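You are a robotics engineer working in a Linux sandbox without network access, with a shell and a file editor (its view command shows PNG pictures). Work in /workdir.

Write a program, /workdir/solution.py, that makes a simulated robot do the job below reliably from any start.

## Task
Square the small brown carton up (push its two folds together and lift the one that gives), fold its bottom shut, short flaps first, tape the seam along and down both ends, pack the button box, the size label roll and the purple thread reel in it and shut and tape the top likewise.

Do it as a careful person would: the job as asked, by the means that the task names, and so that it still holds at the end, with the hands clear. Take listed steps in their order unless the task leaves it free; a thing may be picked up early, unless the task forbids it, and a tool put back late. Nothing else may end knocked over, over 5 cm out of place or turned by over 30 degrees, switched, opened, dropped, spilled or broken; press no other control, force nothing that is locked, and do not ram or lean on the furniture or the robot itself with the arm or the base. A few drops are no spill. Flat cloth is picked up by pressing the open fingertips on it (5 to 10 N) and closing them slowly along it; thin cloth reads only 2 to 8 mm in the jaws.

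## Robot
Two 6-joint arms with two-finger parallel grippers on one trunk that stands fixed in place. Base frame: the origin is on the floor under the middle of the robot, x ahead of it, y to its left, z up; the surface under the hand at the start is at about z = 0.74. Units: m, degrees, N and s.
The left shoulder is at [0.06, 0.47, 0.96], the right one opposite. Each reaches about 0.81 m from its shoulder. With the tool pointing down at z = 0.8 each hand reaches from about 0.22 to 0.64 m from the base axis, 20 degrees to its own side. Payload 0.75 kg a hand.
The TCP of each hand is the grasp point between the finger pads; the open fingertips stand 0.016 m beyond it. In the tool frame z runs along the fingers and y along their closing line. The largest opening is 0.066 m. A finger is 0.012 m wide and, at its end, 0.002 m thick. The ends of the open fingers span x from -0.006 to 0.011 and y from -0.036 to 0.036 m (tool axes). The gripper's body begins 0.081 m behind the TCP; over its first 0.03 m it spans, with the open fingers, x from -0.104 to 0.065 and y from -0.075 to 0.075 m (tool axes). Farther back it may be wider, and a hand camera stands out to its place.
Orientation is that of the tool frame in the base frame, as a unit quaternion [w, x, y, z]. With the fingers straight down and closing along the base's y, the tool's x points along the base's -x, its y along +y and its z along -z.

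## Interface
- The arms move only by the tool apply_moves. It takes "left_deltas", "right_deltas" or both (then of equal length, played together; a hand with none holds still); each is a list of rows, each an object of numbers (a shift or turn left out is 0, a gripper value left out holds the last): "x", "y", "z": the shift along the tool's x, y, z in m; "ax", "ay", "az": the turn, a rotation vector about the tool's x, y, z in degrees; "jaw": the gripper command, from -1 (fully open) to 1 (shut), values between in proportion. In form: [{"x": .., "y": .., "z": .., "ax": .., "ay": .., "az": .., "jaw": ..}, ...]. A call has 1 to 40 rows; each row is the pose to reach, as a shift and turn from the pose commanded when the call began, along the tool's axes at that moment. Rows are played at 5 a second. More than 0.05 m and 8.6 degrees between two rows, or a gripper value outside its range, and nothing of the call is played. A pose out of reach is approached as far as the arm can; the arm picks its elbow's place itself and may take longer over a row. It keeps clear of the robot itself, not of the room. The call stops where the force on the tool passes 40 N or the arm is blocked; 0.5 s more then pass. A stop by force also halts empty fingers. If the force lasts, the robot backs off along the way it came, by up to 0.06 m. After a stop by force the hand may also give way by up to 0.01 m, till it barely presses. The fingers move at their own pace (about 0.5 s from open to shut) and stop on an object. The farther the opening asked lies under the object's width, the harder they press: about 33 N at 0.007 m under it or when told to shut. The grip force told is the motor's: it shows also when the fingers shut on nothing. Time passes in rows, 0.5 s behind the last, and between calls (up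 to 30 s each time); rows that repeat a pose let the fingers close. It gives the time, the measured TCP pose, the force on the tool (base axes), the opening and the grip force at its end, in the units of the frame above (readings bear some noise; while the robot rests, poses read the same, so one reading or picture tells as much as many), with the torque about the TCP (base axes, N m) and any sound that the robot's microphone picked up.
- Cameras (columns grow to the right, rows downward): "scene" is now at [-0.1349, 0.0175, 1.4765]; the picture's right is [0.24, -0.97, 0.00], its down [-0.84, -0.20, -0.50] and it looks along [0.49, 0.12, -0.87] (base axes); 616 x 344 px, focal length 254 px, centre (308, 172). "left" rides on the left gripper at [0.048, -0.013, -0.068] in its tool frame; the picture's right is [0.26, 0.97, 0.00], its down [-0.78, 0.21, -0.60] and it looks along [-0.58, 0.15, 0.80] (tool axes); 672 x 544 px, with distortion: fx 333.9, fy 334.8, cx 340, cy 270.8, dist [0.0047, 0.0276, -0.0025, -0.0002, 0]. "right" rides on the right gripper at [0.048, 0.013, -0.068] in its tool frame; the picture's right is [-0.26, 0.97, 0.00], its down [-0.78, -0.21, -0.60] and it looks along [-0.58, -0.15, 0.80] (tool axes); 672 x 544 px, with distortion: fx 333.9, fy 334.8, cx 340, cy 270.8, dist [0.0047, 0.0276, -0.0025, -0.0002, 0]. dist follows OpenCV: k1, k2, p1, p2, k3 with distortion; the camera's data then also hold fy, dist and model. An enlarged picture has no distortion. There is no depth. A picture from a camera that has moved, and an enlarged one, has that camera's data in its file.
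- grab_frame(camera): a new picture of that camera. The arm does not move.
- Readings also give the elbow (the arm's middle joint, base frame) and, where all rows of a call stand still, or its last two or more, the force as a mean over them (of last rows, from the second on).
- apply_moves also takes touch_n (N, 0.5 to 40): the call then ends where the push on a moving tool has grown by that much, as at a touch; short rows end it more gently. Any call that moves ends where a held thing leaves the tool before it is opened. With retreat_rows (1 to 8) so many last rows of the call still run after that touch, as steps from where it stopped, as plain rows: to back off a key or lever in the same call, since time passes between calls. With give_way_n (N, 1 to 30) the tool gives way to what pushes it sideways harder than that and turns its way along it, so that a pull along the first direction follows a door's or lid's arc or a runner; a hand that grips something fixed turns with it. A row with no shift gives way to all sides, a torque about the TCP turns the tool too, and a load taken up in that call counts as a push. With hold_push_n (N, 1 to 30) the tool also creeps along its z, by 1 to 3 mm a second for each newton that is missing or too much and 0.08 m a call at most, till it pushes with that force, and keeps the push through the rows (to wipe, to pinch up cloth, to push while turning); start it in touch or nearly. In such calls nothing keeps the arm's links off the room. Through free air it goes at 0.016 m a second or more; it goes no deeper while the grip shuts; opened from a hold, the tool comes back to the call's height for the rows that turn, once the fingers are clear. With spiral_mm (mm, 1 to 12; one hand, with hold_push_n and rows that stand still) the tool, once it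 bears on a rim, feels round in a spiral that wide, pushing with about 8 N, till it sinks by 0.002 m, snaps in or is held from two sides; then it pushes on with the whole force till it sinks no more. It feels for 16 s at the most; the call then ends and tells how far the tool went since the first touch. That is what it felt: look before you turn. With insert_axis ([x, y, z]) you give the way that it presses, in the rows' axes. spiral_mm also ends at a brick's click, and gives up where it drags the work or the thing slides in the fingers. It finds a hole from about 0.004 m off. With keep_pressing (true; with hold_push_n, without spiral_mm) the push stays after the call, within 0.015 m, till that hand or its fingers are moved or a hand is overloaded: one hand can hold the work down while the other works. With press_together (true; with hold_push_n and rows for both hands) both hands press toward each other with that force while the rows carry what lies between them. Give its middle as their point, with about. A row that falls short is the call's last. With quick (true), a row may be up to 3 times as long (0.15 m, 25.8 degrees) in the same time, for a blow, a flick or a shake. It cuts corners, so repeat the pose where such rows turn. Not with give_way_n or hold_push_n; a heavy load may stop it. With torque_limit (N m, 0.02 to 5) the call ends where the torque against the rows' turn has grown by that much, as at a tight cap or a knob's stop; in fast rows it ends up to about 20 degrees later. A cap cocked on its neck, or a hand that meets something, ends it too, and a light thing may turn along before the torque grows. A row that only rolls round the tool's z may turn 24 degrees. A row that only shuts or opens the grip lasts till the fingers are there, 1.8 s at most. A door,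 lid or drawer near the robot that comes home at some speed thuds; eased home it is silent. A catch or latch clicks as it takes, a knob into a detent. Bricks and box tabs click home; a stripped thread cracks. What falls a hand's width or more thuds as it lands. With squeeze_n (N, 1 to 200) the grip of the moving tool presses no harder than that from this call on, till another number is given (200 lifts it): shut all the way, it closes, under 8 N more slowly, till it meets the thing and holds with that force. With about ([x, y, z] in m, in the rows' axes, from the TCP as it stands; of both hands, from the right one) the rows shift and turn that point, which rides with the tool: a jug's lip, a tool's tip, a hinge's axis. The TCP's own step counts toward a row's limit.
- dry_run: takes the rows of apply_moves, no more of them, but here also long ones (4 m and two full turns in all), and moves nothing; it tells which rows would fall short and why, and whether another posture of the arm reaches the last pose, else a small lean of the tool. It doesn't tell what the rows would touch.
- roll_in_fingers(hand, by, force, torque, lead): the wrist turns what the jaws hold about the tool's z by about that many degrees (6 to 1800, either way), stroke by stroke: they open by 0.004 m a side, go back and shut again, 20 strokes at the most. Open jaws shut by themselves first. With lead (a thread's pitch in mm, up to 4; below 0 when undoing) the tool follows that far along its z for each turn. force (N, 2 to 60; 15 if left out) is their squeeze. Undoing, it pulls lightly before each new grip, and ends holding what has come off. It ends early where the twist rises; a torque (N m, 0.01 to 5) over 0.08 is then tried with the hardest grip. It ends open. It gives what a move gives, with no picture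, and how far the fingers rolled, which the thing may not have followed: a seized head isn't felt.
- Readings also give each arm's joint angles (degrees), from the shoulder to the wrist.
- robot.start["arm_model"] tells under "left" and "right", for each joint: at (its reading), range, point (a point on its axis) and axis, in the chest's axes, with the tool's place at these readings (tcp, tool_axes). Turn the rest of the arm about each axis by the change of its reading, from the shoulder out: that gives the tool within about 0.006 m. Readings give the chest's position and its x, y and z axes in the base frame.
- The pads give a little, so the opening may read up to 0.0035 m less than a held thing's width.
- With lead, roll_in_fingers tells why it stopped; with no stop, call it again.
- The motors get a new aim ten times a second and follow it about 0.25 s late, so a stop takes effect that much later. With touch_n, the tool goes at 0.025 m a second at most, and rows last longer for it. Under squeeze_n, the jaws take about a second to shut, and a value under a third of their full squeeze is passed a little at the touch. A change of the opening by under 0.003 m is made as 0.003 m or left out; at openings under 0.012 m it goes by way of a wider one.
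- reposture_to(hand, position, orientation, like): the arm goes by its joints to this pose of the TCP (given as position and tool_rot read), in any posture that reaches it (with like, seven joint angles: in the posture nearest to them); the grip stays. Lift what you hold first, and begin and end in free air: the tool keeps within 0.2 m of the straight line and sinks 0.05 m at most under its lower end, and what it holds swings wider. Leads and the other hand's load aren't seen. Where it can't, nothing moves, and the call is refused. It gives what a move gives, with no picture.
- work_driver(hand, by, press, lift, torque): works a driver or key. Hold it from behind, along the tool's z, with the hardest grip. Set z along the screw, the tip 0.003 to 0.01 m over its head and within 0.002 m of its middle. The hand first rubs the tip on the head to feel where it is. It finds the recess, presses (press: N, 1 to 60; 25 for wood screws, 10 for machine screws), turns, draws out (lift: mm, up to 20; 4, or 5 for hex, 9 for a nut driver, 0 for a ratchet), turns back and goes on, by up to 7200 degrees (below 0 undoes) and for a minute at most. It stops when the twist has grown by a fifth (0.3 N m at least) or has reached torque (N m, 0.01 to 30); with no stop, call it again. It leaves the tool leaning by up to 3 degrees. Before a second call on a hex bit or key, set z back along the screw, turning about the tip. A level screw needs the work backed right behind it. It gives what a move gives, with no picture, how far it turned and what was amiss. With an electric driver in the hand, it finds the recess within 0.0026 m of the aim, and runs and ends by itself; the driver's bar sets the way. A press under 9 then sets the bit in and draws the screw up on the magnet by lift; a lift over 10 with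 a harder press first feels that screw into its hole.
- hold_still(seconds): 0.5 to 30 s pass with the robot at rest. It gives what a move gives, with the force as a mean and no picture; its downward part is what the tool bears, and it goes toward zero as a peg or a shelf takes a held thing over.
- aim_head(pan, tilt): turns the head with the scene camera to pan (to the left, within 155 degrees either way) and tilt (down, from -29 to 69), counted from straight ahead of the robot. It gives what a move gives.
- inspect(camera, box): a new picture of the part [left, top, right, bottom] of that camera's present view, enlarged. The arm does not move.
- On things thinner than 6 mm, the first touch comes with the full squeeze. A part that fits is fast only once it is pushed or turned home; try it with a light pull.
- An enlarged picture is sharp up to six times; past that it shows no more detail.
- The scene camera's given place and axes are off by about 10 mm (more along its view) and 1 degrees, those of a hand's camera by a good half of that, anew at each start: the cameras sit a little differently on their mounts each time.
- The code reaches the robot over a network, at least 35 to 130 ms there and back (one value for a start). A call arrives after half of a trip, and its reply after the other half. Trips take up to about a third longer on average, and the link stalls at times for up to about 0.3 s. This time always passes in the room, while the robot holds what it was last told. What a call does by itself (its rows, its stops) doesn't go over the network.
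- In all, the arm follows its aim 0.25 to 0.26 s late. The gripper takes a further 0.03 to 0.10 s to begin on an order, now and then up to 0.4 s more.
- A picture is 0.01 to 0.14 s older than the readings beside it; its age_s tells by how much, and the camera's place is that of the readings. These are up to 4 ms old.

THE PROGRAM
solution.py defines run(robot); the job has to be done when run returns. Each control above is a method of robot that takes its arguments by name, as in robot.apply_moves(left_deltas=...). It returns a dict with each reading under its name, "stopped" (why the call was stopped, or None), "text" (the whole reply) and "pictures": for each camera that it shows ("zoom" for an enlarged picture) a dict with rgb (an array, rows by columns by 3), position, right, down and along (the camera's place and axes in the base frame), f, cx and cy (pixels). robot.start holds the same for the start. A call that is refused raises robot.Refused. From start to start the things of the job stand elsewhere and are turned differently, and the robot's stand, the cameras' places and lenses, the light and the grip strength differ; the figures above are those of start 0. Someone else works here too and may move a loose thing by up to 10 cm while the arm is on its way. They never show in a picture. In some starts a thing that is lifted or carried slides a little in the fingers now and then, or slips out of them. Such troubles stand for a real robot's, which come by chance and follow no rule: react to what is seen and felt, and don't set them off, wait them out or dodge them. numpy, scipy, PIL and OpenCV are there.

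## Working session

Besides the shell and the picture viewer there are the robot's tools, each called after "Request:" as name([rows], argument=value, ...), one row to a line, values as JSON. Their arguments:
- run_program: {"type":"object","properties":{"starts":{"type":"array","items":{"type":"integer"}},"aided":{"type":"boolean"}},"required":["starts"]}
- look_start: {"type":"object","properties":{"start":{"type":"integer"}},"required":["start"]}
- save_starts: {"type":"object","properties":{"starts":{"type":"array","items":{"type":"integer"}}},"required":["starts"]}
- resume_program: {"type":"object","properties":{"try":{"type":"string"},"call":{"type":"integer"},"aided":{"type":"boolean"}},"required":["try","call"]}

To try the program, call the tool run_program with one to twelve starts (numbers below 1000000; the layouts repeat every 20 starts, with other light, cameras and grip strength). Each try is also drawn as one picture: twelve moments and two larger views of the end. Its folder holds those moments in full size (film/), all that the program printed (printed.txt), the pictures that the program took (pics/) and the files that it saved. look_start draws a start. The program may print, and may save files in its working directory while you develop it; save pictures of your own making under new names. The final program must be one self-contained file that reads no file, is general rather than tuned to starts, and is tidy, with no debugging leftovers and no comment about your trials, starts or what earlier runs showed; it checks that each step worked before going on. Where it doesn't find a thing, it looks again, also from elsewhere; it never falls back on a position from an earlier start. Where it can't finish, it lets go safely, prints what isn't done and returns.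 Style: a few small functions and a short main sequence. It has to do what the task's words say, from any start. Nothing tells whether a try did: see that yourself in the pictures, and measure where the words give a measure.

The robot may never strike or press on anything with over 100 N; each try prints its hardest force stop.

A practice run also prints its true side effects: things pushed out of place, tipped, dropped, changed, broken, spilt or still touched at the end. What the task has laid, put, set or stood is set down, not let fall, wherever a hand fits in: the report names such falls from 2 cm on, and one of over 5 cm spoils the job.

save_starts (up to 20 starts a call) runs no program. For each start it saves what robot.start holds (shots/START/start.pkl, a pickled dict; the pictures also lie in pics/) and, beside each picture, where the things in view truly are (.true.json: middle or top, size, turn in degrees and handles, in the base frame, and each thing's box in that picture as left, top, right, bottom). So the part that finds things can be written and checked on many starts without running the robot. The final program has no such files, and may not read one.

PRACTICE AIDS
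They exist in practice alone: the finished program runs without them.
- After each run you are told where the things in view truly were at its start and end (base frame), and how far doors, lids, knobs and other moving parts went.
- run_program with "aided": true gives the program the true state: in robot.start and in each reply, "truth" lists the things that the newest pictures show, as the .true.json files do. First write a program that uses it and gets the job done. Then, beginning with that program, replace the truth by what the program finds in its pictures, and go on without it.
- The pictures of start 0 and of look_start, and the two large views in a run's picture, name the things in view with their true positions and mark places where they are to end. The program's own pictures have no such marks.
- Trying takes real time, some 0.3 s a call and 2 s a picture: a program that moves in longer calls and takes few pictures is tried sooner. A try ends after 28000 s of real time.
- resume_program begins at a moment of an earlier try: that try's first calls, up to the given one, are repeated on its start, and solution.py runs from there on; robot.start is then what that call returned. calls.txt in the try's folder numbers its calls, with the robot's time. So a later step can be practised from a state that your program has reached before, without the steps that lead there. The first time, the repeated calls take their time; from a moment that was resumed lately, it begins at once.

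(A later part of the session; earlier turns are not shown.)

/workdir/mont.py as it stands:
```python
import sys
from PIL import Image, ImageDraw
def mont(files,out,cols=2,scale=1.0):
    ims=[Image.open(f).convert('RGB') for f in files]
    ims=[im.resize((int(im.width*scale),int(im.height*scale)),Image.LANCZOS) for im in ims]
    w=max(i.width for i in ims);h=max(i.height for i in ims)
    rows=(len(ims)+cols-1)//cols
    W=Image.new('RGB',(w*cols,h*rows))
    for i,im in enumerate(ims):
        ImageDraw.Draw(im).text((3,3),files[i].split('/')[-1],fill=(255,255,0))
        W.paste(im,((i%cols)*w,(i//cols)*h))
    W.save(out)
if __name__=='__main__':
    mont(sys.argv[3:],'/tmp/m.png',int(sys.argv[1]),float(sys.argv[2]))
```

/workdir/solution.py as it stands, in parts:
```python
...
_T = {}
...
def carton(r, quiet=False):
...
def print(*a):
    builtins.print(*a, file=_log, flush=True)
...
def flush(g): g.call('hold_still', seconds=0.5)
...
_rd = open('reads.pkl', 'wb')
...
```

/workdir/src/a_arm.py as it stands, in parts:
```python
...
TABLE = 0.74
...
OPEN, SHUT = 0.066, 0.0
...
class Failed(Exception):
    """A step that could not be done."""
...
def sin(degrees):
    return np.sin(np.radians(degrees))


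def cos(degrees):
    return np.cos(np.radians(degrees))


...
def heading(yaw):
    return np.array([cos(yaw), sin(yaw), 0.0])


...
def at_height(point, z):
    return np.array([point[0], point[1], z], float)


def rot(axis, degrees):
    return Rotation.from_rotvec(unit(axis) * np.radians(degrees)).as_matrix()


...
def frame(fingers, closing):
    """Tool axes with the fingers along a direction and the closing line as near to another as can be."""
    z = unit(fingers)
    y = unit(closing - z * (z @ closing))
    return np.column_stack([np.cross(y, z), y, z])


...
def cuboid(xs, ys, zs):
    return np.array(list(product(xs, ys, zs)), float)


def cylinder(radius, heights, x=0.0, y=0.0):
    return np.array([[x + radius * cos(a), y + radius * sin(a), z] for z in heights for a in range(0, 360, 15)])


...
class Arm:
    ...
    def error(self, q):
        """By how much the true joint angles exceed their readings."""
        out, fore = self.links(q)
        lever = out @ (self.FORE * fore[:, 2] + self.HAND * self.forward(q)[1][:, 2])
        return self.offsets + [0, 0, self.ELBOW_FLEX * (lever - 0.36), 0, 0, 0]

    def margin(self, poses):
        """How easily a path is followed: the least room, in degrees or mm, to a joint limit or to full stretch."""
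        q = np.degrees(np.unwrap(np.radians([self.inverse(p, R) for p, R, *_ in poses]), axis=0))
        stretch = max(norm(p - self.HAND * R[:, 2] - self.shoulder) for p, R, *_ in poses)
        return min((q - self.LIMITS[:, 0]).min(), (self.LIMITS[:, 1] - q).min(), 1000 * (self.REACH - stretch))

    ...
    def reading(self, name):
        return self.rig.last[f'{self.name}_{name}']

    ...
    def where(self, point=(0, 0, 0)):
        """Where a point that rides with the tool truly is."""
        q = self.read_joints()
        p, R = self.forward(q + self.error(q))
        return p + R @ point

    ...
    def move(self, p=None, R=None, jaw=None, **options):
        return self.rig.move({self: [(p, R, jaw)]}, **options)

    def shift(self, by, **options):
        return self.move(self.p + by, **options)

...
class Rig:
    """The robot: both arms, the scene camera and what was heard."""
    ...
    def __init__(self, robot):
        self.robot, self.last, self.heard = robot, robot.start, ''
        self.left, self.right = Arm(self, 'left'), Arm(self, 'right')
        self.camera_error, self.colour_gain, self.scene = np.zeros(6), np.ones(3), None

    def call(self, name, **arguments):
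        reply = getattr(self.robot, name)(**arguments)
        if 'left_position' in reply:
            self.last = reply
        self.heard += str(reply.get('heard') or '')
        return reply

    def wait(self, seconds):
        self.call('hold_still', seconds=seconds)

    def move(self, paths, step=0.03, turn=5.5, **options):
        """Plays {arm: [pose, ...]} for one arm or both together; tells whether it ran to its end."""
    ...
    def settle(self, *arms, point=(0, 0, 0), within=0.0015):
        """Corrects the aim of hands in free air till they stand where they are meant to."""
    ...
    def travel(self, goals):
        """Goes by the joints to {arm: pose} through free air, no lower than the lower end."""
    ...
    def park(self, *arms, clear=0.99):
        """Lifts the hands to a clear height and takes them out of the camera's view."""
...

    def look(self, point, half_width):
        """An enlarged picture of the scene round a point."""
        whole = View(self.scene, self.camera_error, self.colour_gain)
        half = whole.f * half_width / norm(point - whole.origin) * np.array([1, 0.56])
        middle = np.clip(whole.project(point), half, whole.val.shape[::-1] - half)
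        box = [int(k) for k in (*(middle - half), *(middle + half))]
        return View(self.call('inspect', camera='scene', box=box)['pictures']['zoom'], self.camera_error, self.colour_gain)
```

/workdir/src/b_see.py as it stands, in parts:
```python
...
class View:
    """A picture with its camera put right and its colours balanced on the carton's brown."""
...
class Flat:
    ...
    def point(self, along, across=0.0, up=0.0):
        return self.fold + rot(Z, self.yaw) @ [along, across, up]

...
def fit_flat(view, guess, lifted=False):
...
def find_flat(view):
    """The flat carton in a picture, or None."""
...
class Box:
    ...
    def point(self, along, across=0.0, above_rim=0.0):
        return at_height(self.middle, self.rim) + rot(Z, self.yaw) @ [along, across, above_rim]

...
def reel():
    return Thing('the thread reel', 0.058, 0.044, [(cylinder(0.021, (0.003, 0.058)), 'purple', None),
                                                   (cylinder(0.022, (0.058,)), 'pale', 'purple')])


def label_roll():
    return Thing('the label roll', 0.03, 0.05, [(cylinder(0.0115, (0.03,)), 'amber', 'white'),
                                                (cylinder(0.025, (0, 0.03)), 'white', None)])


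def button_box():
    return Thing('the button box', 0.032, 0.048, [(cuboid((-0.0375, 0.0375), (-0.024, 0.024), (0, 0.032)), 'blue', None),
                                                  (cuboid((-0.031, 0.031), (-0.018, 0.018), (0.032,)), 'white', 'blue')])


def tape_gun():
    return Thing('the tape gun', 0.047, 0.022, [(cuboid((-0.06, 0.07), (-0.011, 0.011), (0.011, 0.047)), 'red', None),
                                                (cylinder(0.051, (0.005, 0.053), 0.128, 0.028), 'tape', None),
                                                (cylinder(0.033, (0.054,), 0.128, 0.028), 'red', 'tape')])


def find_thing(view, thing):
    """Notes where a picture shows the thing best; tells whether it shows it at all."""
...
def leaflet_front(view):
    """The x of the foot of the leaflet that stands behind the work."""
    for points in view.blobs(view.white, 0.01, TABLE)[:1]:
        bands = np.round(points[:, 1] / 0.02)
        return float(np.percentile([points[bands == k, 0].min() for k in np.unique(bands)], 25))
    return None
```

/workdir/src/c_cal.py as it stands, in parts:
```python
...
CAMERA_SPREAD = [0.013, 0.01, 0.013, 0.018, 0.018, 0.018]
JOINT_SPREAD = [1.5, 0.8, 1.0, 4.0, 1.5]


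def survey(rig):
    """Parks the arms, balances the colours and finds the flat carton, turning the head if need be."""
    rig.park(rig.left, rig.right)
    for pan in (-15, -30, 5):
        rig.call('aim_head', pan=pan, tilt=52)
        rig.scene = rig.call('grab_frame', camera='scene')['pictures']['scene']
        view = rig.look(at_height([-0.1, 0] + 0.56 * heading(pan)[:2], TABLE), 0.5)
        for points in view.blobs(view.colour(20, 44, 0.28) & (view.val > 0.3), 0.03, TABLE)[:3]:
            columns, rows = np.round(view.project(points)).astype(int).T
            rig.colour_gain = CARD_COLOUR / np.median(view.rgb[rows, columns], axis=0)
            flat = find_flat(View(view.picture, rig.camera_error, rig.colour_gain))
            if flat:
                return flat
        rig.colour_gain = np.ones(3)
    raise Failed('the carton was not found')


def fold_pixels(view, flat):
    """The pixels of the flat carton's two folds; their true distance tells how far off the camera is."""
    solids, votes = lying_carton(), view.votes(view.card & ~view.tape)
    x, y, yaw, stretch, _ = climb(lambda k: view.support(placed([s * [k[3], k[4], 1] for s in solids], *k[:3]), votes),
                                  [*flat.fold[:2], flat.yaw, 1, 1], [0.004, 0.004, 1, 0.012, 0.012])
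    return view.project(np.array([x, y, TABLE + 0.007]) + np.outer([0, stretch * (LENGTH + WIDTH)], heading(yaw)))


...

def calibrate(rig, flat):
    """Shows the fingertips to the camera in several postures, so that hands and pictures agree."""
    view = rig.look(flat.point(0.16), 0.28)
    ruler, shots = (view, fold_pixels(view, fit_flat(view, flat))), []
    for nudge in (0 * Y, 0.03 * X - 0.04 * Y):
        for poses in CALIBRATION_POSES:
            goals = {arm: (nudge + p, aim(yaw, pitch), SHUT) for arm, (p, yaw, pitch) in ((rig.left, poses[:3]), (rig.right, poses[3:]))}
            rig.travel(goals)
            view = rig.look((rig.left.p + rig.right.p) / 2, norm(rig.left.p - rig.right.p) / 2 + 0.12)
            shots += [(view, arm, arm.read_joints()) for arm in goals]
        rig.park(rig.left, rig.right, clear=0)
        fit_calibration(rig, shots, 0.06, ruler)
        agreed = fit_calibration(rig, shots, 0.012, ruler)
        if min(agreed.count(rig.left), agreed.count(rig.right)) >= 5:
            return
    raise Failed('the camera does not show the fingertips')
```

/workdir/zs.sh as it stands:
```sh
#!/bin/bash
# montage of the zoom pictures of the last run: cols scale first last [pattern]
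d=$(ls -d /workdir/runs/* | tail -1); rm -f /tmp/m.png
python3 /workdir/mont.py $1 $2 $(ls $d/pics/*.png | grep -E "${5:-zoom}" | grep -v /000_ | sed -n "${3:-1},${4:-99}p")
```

```bash
cd /workdir && python3 - <<'E'
s = open('src/b_see.py').read()
s = s.replace("cuboid((-0.06, 0.07), (-0.011, 0.011), (0.011, 0.047))", "cuboid((-0.06, 0.067), (-0.009, 0.009), (0.013, 0.045))")
s = s.replace("cylinder(0.051, (0.005, 0.053), 0.128, 0.028)", "cylinder(0.0505, (0.004, 0.054), 0.128, 0.0275)").replace("cylinder(0.033, (0.054,), 0.128, 0.028)", "cylinder(0.036, (0.053,), 0.128, 0.0275)")
s = s.replace("cylinder(0.021, (0.003, 0.058)), 'purple'", "cylinder(0.0205, (0.004, 0.056)), 'purple'").replace("cylinder(0.022, (0.058,)), 'pale'", "cylinder(0.022, (0.055, 0.058)), 'pale'")
open('src/b_see.py', 'w').write(s)
s = open('src/a_arm.py').read()
s = s.replace('''    def look(self, point, half_width):''', '''    def turn_head(self, pan):
        """Turns the head, and with it the camera's error."""
        self.call('aim_head', pan=pan, tilt=52)
        pictures = self.scene, self.call('grab_frame', camera='scene')['pictures']['scene']
        before, after = (np.array([picture[k] for k in ('right', 'down', 'along')]) for picture in pictures)
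        self.scene, self.camera_error = pictures[1], (self.camera_error.reshape(2, 3) @ before.T @ after).ravel()

    def overview(self, pan):
        self.turn_head(pan)
        return self.look(at_height(0.56 * heading(pan) - 0.1 * X, TABLE), 0.5)

    def look(self, point, half_width):''')
s = s.replace("self.camera_error, self.colour_gain, self.scene = np.zeros(6), np.ones(3), None", "self.camera_error, self.colour_gain, self.scene = np.zeros(6), np.ones(3), robot.start['pictures']['scene']")
open('src/a_arm.py', 'w').write(s)
s = open('src/c_cal.py').read()
s = s.replace('''    for pan in (-15, -30, 5):
        rig.call('aim_head', pan=pan, tilt=52)
        rig.scene = rig.call('grab_frame', camera='scene')['pictures']['scene']
        view = rig.look(at_height([-0.1, 0] + 0.56 * heading(pan)[:2], TABLE), 0.5)
''', '''    for pan in PANS:
        view = rig.overview(pan)
''').replace('''            flat = find_flat(View(view.picture, rig.camera_error, rig.colour_gain))
            if flat:
                return flat
''', '''            rig.carton = find_flat(View(view.picture, rig.camera_error, rig.colour_gain))
            if rig.carton:
                return
''').replace("JOINT_SPREAD = [1.5, 0.8, 1.0, 4.0, 1.5]\n", "JOINT_SPREAD = [1.5, 0.8, 1.0, 4.0, 1.5]\nPANS = (-15, -35, 10)\n")
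s = s.replace('''def calibrate(rig, flat):
    """Shows the fingertips to the camera in several postures, so that hands and pictures agree."""
    view = rig.look(flat.point(0.16), 0.28)
    ruler, shots = (view, fold_pixels(view, fit_flat(view, flat))), []''', '''def calibrate(rig):
    """Shows the fingertips to the camera in several postures, so that hands and pictures agree."""
    view = rig.look(rig.carton.point(0.16), 0.28)
    ruler, shots = (view, fold_pixels(view, fit_flat(view, rig.carton))), []''')
s += '''

def locate(rig, thing):
    """Finds a thing where it was last seen, or else anywhere on the table, turning the head if need be."""
    if thing.middle is not None and find_thing(rig.look(thing.middle, 0.3), thing):
        return
    for pan in PANS:
        if find_thing(rig.overview(pan), thing):
            find_thing(rig.look(thing.middle, 0.3), thing)
            rig.turn_head(PANS[0])
            return
    raise Failed(f'{thing.name} was not found')


def see_flat(rig):
    """The flat carton as it lies now."""
    flat = find_flat(rig.look(rig.carton.point(0.16), 0.3)) or find_flat(rig.overview(PANS[0]))
    if not flat:
        raise Failed('the carton was lost from sight')
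    rig.carton = flat
    return flat


def find_everything(rig):
    rig.back = leaflet_front(rig.overview(PANS[0])) or see_flat(rig).fold[0] + 0.15
    rig.gun, rig.goods = tape_gun(), [button_box(), reel(), label_roll()]
    for thing in [rig.gun] + rig.goods:
        locate(rig, thing)
'''
open('src/c_cal.py', 'w').write(s)
E
cat > dev/zdbg.py <<'E'

# ================= debug layer
import builtins, pickle, base64, zlib, os, traceback, time
np.set_printoptions(suppress=True, linewidth=200, precision=3)
_log = open('log.txt', 'w'); _rd = open('reads.pkl', 'wb'); _T = {}; G = [None]
def log(*a): builtins.print(*a, file=_log, flush=True)
def mm(v): return '(' + ' '.join('%d' % round(1000 * x) for x in v) + ')'
_call = Rig.call
def _logged(self, name, **kw):
    try: r = _call(self, name, **kw)
    except self.robot.Refused as e:
        log('  REFUSED', name, str(e)[:200]); raise
    self.n = getattr(self, 'n', 0) + 1
    new = {t['name'].replace('small brown carton', 'c').strip(): t for t in (r.get('truth') or [])}; _T.update(new)
    pickle.dump((self.n, {k: v for k, v in r.items() if k not in ('pictures', 'arm_model')}, dict(_T), name, self.camera_error, self.colour_gain, self.left.offsets.copy(), self.right.offsets.copy()), _rd); _rd.flush()
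    if r.get('heard'): log('  #%d heard' % self.n, r['heard'])
    if r.get('stopped') and 'as was asked' not in r['text']: log('  #%d STOP' % self.n, str(r['stopped'])[:120])
    if 'out of reach' in r.get('text', ''): log('  #%d SHORT' % self.n, [l for l in r['text'].split('\n') if 'out of reach' in l][0][:200])
    return r
Rig.call = _logged
def show(tag, *arms):
    rig = G[0]; s = '#%d %s' % (rig.n, tag)
    for a in arms:
        s += ' |%s %s e%s F%s w%.1f' % (a.name[0].upper(), mm(a.where()), mm(a.where() - a.p), mm(np.array(a.reading('ft_force')) / 1000), 1000 * a.reading('width'))
    log(s)
def tr():
    c = _T.get('c')
    if not c: return
    s = 'true %s yaw %s tilt %s z %s;' % (mm(c['centre']), c['yaw'], c['tilt'], c['foot_top_z'])
    s += ' '.join('%s=%s' % (''.join(w[0] if w not in ('back', 'bottom') else w[:2] for w in k.split()[1:]), v['now']) for k, v in sorted(_T.items()) if 'now' in v and k.startswith('c ') and abs(v['now']) > 0.5)
    log('    ', s)
def true_box():
    c = np.array(_T['c']['centre']); b = np.array(_T['c back wall']['centre'])
    return (c + b) / 2, _T['c']['yaw'], _T['c left wall']['now']
def snap(point=None, half=0.28):
    rig = G[0]; c = rig.carton
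    rig.look(point if point is not None else (c.point(0.16, 0, 0.04) if isinstance(c, Flat) else c.point(0)), half); tr()
def checkpoint(rig, k):
    d = {key: v for key, v in vars(rig).items() if key not in ('robot', 'last', 'left', 'right')}
    d['scene'] = dict(rig.scene, rgb=np.zeros((344, 616, 3), np.uint8))
    def plain(v):
        if isinstance(v, list): return [plain(x) for x in v]
        return ('@', type(v).__name__, {a: plain(b) for a, b in vars(v).items()}) if hasattr(v, '__dataclass_fields__') else v
    arms = [{key: v for key, v in vars(a).items() if key != 'rig'} for a in (rig.left, rig.right)]
    blob = base64.b64encode(zlib.compress(pickle.dumps(({key: plain(v) for key, v in d.items()}, arms, dict(_T))))).decode()
    with open('ck.txt', 'a') as f: f.write('%s %d %s\n' % (k, rig.n, blob))
def begin(robot):
    rig = G[0] = Rig(robot); rig.n = 0
    if 'RESUME' not in globals(): return rig, 0
    d, arms, T = pickle.loads(zlib.decompress(base64.b64decode(RESUME[1]))); _T.update(T)
    def rich(v):
        if isinstance(v, list): return [rich(x) for x in v]
        if isinstance(v, tuple) and len(v) == 3 and isinstance(v[0], str) and v[0] == '@':
            o = object.__new__(globals()[v[1]]); vars(o).update({a: rich(b) for a, b in v[2].items()}); return o
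        return v
    vars(rig).update({k: rich(v) for k, v in d.items()})
    for a, s in zip((rig.left, rig.right), arms): vars(a).update(s)
    return rig, RESUME[0]
def run_steps(robot, steps):
    rig, first = begin(robot)
    try:
        for k, step in enumerate(steps):
            if k < first: continue
            checkpoint(rig, k); log('== %d %s #%d t=%.0f' % (k, step.__name__, rig.n, rig.last['clock']))
            step(rig); tr()
        checkpoint(rig, len(steps)); log('== end #%d t=%.0f' % (rig.n, rig.last['clock']))
    except Exception:
        log(traceback.format_exc()[-900:]); tr()
    rig.wait(0.5)
def watch(name, after):
    f = globals()[name]
    def g(*a, **k):
        r = f(*a, **k); after(r, *a, **k); return r
    g.__name__ = name; globals()[name] = g
def _flat(r, *a, **k):
    if 'c' in _T: log('    flat', mm(r.point(0.095)[:2]), 'yaw %.1f' % r.yaw, 'err', mm((r.point(0.095) - _T['c']['centre'])[:2]), '%.1f' % (r.yaw - _T['c']['yaw']))
watch('see_flat', _flat)
watch('fit_calibration', lambda r, rig, *a: log('    cal', r.count(rig.left), r.count(rig.right), mm(rig.camera_error[:3]), np.degrees(rig.camera_error[3:]).round(1), 'L', rig.left.offsets.round(1), 'R', rig.right.offsets.round(1)) if a[1] < 0.02 else 0)
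_N = {'the thread reel': 'purple thread reel', 'the label roll': 'size label roll', 'the button box': 'button box', 'the tape gun': 'red tape gun'}
def _thing(r, rig, th):
    t = _T.get(_N[th.name])
    log('    %s %s %.0f' % (th.name, mm(th.middle[:2]), th.yaw), 'err ' + mm((th.middle - (t['handles'][0] if 'handles' in t else t['centre']))[:2]) if t else '')
watch('locate', _thing)
E
cat > build.sh <<'E'
#!/bin/bash
# ./build.sh dev/xN.py [run:step]  -> solution.py with the debug layer;  ./build.sh -> final
cd /workdir; cat src/*.py > solution.py
[ -z "$1" ] && exit
cat dev/zdbg.py $1 >> solution.py
if [ -n "$2" ]; then d=$(ls -d runs/${2%%:*}* | head -1); l=$(grep "^${2##*:} " $d/ck.txt | tail -1); set -- $l; echo "RESUME = ($1, '$3')" >> solution.py; echo "resume $(basename $d) call $2"; fi
E
chmod +x build.sh
cat > dev/x1.py <<'E'
def drag_test(rig):
    a = rig.right
    for lean_deg, jaw, closing in ((0, OPEN, 'u'), (35, OPEN, 'u'), (35, 0.02, 'v')):
        flat = see_flat(rig); u, v = flat.axes
        R = frame(sin(lean_deg) * v - cos(lean_deg) * Z, -u) if closing == 'u' else frame(-sin(lean_deg) * u - cos(lean_deg) * Z, v)
        if a.margin([(flat.point(0.14), R)]) < a.margin([(flat.point(0.14), R @ rot(Z, 180))]): R = R @ rot(Z, 180)
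        p = flat.point(0.14, 0, 0.011)
        rig.travel({a: (p + 0.08 * Z, R, jaw)}); a.move(p + 0.015 * Z); rig.settle(a); show('hover', a)
        a.move(p - 0.008 * Z, step=0.005); show('press', a)
        a.shift(0.025 * X, step=0.005); show('drag', a); snap()
        a.shift(0.05 * Z); rig.park(a)
    see_flat(rig)
def run(robot): run_steps(robot, [survey, calibrate, find_everything, drag_test])
E
./build.sh dev/x1.py; python3 -c "import runpy,os; os.chdir('/tmp'); runpy.run_path('/workdir/solution.py')"
```

```text
(no output)
```

Request:
run_program(starts=[3], aided=true)

```text
start 3: the program ran to its end; ended at 136 s after 94 calls; force stops 0; side effects: none; picture: runs/050_start3/film.png
truly, at the start (base frame, m): small brown carton middle [0.347, -0.129, 0.742], turned -100.0 degrees; button box middle [0.437, 0.13, 0.756], turned 27.0 degrees; small brown carton inside top [0.306, -0.122, 0.808], turned -100.0 degrees; size label roll middle [0.311, 0.056, 0.755], turned 44.0 degrees; purple thread reel middle [0.454, 0.02, 0.769], turned 68.0 degrees; green thumb knob middle [0.349, 0.21, 0.757], turned -90.0 degrees; small brown carton back wall middle [0.326, -0.257, 0.75], turned to 178.0 degrees (shut 90.0, open 0.0); small brown carton left wall middle [0.352, -0.1, 0.748], turned to 2.0 degrees (shut 90.0, open 0.0); small brown carton back top flap middle [0.406, -0.271, 0.75], turned to 0.0 degrees (shut 90.0, open 0.0); small brown carton front top flap middle [0.428, -0.143, 0.742], turned to 0.0 degrees (shut 90.0, open 0.0); small brown carton left top flap middle [0.429, -0.112, 0.748], turned to 0.0 degrees (shut 90.0, open 0.0); blue thumb knob middle [0.401, 0.21, 0.757], turned -90.0 degrees; yellow thumb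 knob middle [0.453, 0.21, 0.757], turned -90.0 degrees; small brown carton left bottom flap middle [0.276, -0.087, 0.748], turned to 0.0 degrees (shut 90.0, open 0.0); small brown carton back bottom flap middle [0.246, -0.244, 0.75], turned to 0.0 degrees (shut 90.0, open 0.0); small brown carton front bottom flap middle [0.267, -0.116, 0.742], turned to 0.0 degrees (shut 90.0, open 0.0)
truly, at the end (base frame, m): small brown carton middle [0.409, -0.106, 0.742], turned -98.0 degrees; button box middle [0.437, 0.13, 0.756], turned 27.0 degrees; small brown carton inside top [0.368, -0.1, 0.808], turned -98.0 degrees; size label roll middle [0.311, 0.056, 0.755], turned 44.0 degrees; purple thread reel middle [0.454, 0.02, 0.769], turned 68.0 degrees; tension spring middle [0.349, 0.26, 0.757], turned -90.0 degrees; eyelet bar middle [0.362, 0.44, 0.75], turned -88.0 degrees; tension spring middle [0.401, 0.26, 0.757], turned -90.0 degrees; green thumb knob middle [0.349, 0.21, 0.757], turned -90.0 degrees; blue thumb knob middle [0.401, 0.21, 0.757], turned -90.0 degrees; tension spring middle [0.453, 0.26, 0.757], turned -90.0 degrees; red tape gun middle [0.461, -0.479, 0.769], turned 11.0 degrees; spring peg board middle [0.427, 0.235, 0.747], turned -90.0 degrees; yellow t-shirt middle [0.436, -0.707, 0.763], its own corners (two of the hem, then the upper outer ends) [[0.347, -0.727, 0.742], [0.417, -0.786, 0.755], [0.492, -0.795, 0.751], [0.401, -0.606, 0.741]], the middle of its top edge [0.543, -0.74, 0.754], 24% lying open; yellow thumb knob middle [0.453, 0.21, 0.757], turned -90.0 degrees; tension spring middle [0.505, 0.26, 0.757], turned -90.0 degrees
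truly, parts that move: small brown carton back wall turns from 90 (shut) to 0 (open) degrees: 178 at the start, 178 to 178 on the way, 178 at the end; small brown carton left wall turns from 90 (shut) to 0 (open) degrees: 2 at the start, 2 to 2 on the way, 2 at the end; small brown carton back top flap turns from 90 (shut) to 0 (open) degrees: 0 at the start, 0 to 0 on the way, 0 at the end; small brown carton front top flap turns from 90 (shut) to 0 (open) degrees: 0 at the start, 0 to 0.1 on the way, 0.1 at the end; small brown carton left top flap turns from 90 (shut) to 0 (open) degrees: 0 at the start, 0 to 0 on the way, 0 at the end; small brown carton left bottom flap turns from 90 (shut) to 0 (open) degrees: 0 at the start, 0 to 0 on the way, 0 at the end; small brown carton back bottom flap turns from 90 (shut) to 0 (open) degrees: 0 at the start, 0 to 0 on the way, 0 at the end; small brown carton front bottom flap turns from 90 (shut) to 0 (open) degrees: 0 at the start, 0 to 0.1 on the way, 0.1 at the end
```

```bash
cd /workdir && cat > lg.sh <<'E'
#!/bin/bash
d=$(ls -d /workdir/runs/${1:-}* | tail -1); echo $d; uniq $d/log.txt | cut -c1-${2:-200}; tail -20 $d/printed.txt
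E
./lg.sh; ./zs.sh 4 0.6 3 9
```

```text
/workdir/runs/050_start3
== 0 survey #0 t=0
     true (347 -129 742) yaw -100.0 tilt 0 z [0.74, 0.743];baw=178.0 lw=2.0
== 1 calibrate #8 t=10
    cal 7 7 (2 5 2) [ 0.2 -0.5  0.5] L [-0.2 -0.1  0.1 -1.   0.2  0. ] R [-0.9 -0.1  0.5  1.  -1.1  0. ]
     true (347 -129 742) yaw -100.0 tilt 0 z [0.74, 0.743];baw=178.0 lw=2.0
== 2 find_everything #26 t=42
    the tape gun (380 -517) 12 err (8 -3)
    the button box (442 129) 25 err (5 -1)
    the thread reel (456 19) 12 err (2 -1)
    the label roll (315 55) 79 err (4 -1)
     true (347 -129 742) yaw -100.0 tilt 0 z [0.74, 0.743];baw=178.0 lw=2.0
== 3 drag_test #53 t=55
    flat (350 -129) yaw -99.5 err (3 0) 0.5
#59 hover |R (342 -175 765) e(0 -1 -1) F(0 -1 -7) w66.0
#60 press |R (343 -173 751) e(1 1 8) F(-4 -6 19) w65.1
#61 drag |R (361 -165 751) e(-6 9 8) F(-11 -5 17) w66.0
     true (366 -120 742) yaw -99.0 tilt 0 z [0.74, 0.743];baw=178.0 lw=2.0
    flat (369 -122) yaw -99.2 err (2 -1) -0.2
#72 hover |R (362 -165 766) e(0 1 0) F(-1 1 -6) w66.0
#73 press |R (367 -163 757) e(5 4 14) F(-9 -10 25) w66.0
#74 drag |R (386 -154 757) e(-1 12 14) F(-11 -6 22) w66.0
     true (389 -110 742) yaw -98.0 tilt 0 z [0.74, 0.743];baw=178.0 lw=2.0
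    flat (391 -113) yaw -97.7 err (2 0) 0.3
#85 hover |R (386 -158 767) e(1 0 1) F(1 0 -6) w20.0
#86 press |R (390 -154 752) e(5 4 9) F(-7 -6 15) w19.6
#87 drag |R (407 -149 752) e(-3 10 9) F(-10 -4 12) w19.3
     true (409 -103 742) yaw -97.0 tilt 0 z [0.74, 0.743];baw=178.0 lw=2.0
    flat (412 -106) yaw -97.7 err (3 0) 0.3
     true (409 -106 742) yaw -98.0 tilt 0 z [0.74, 0.743];baw=178.0 lw=2.0
== end #93 t=135
```

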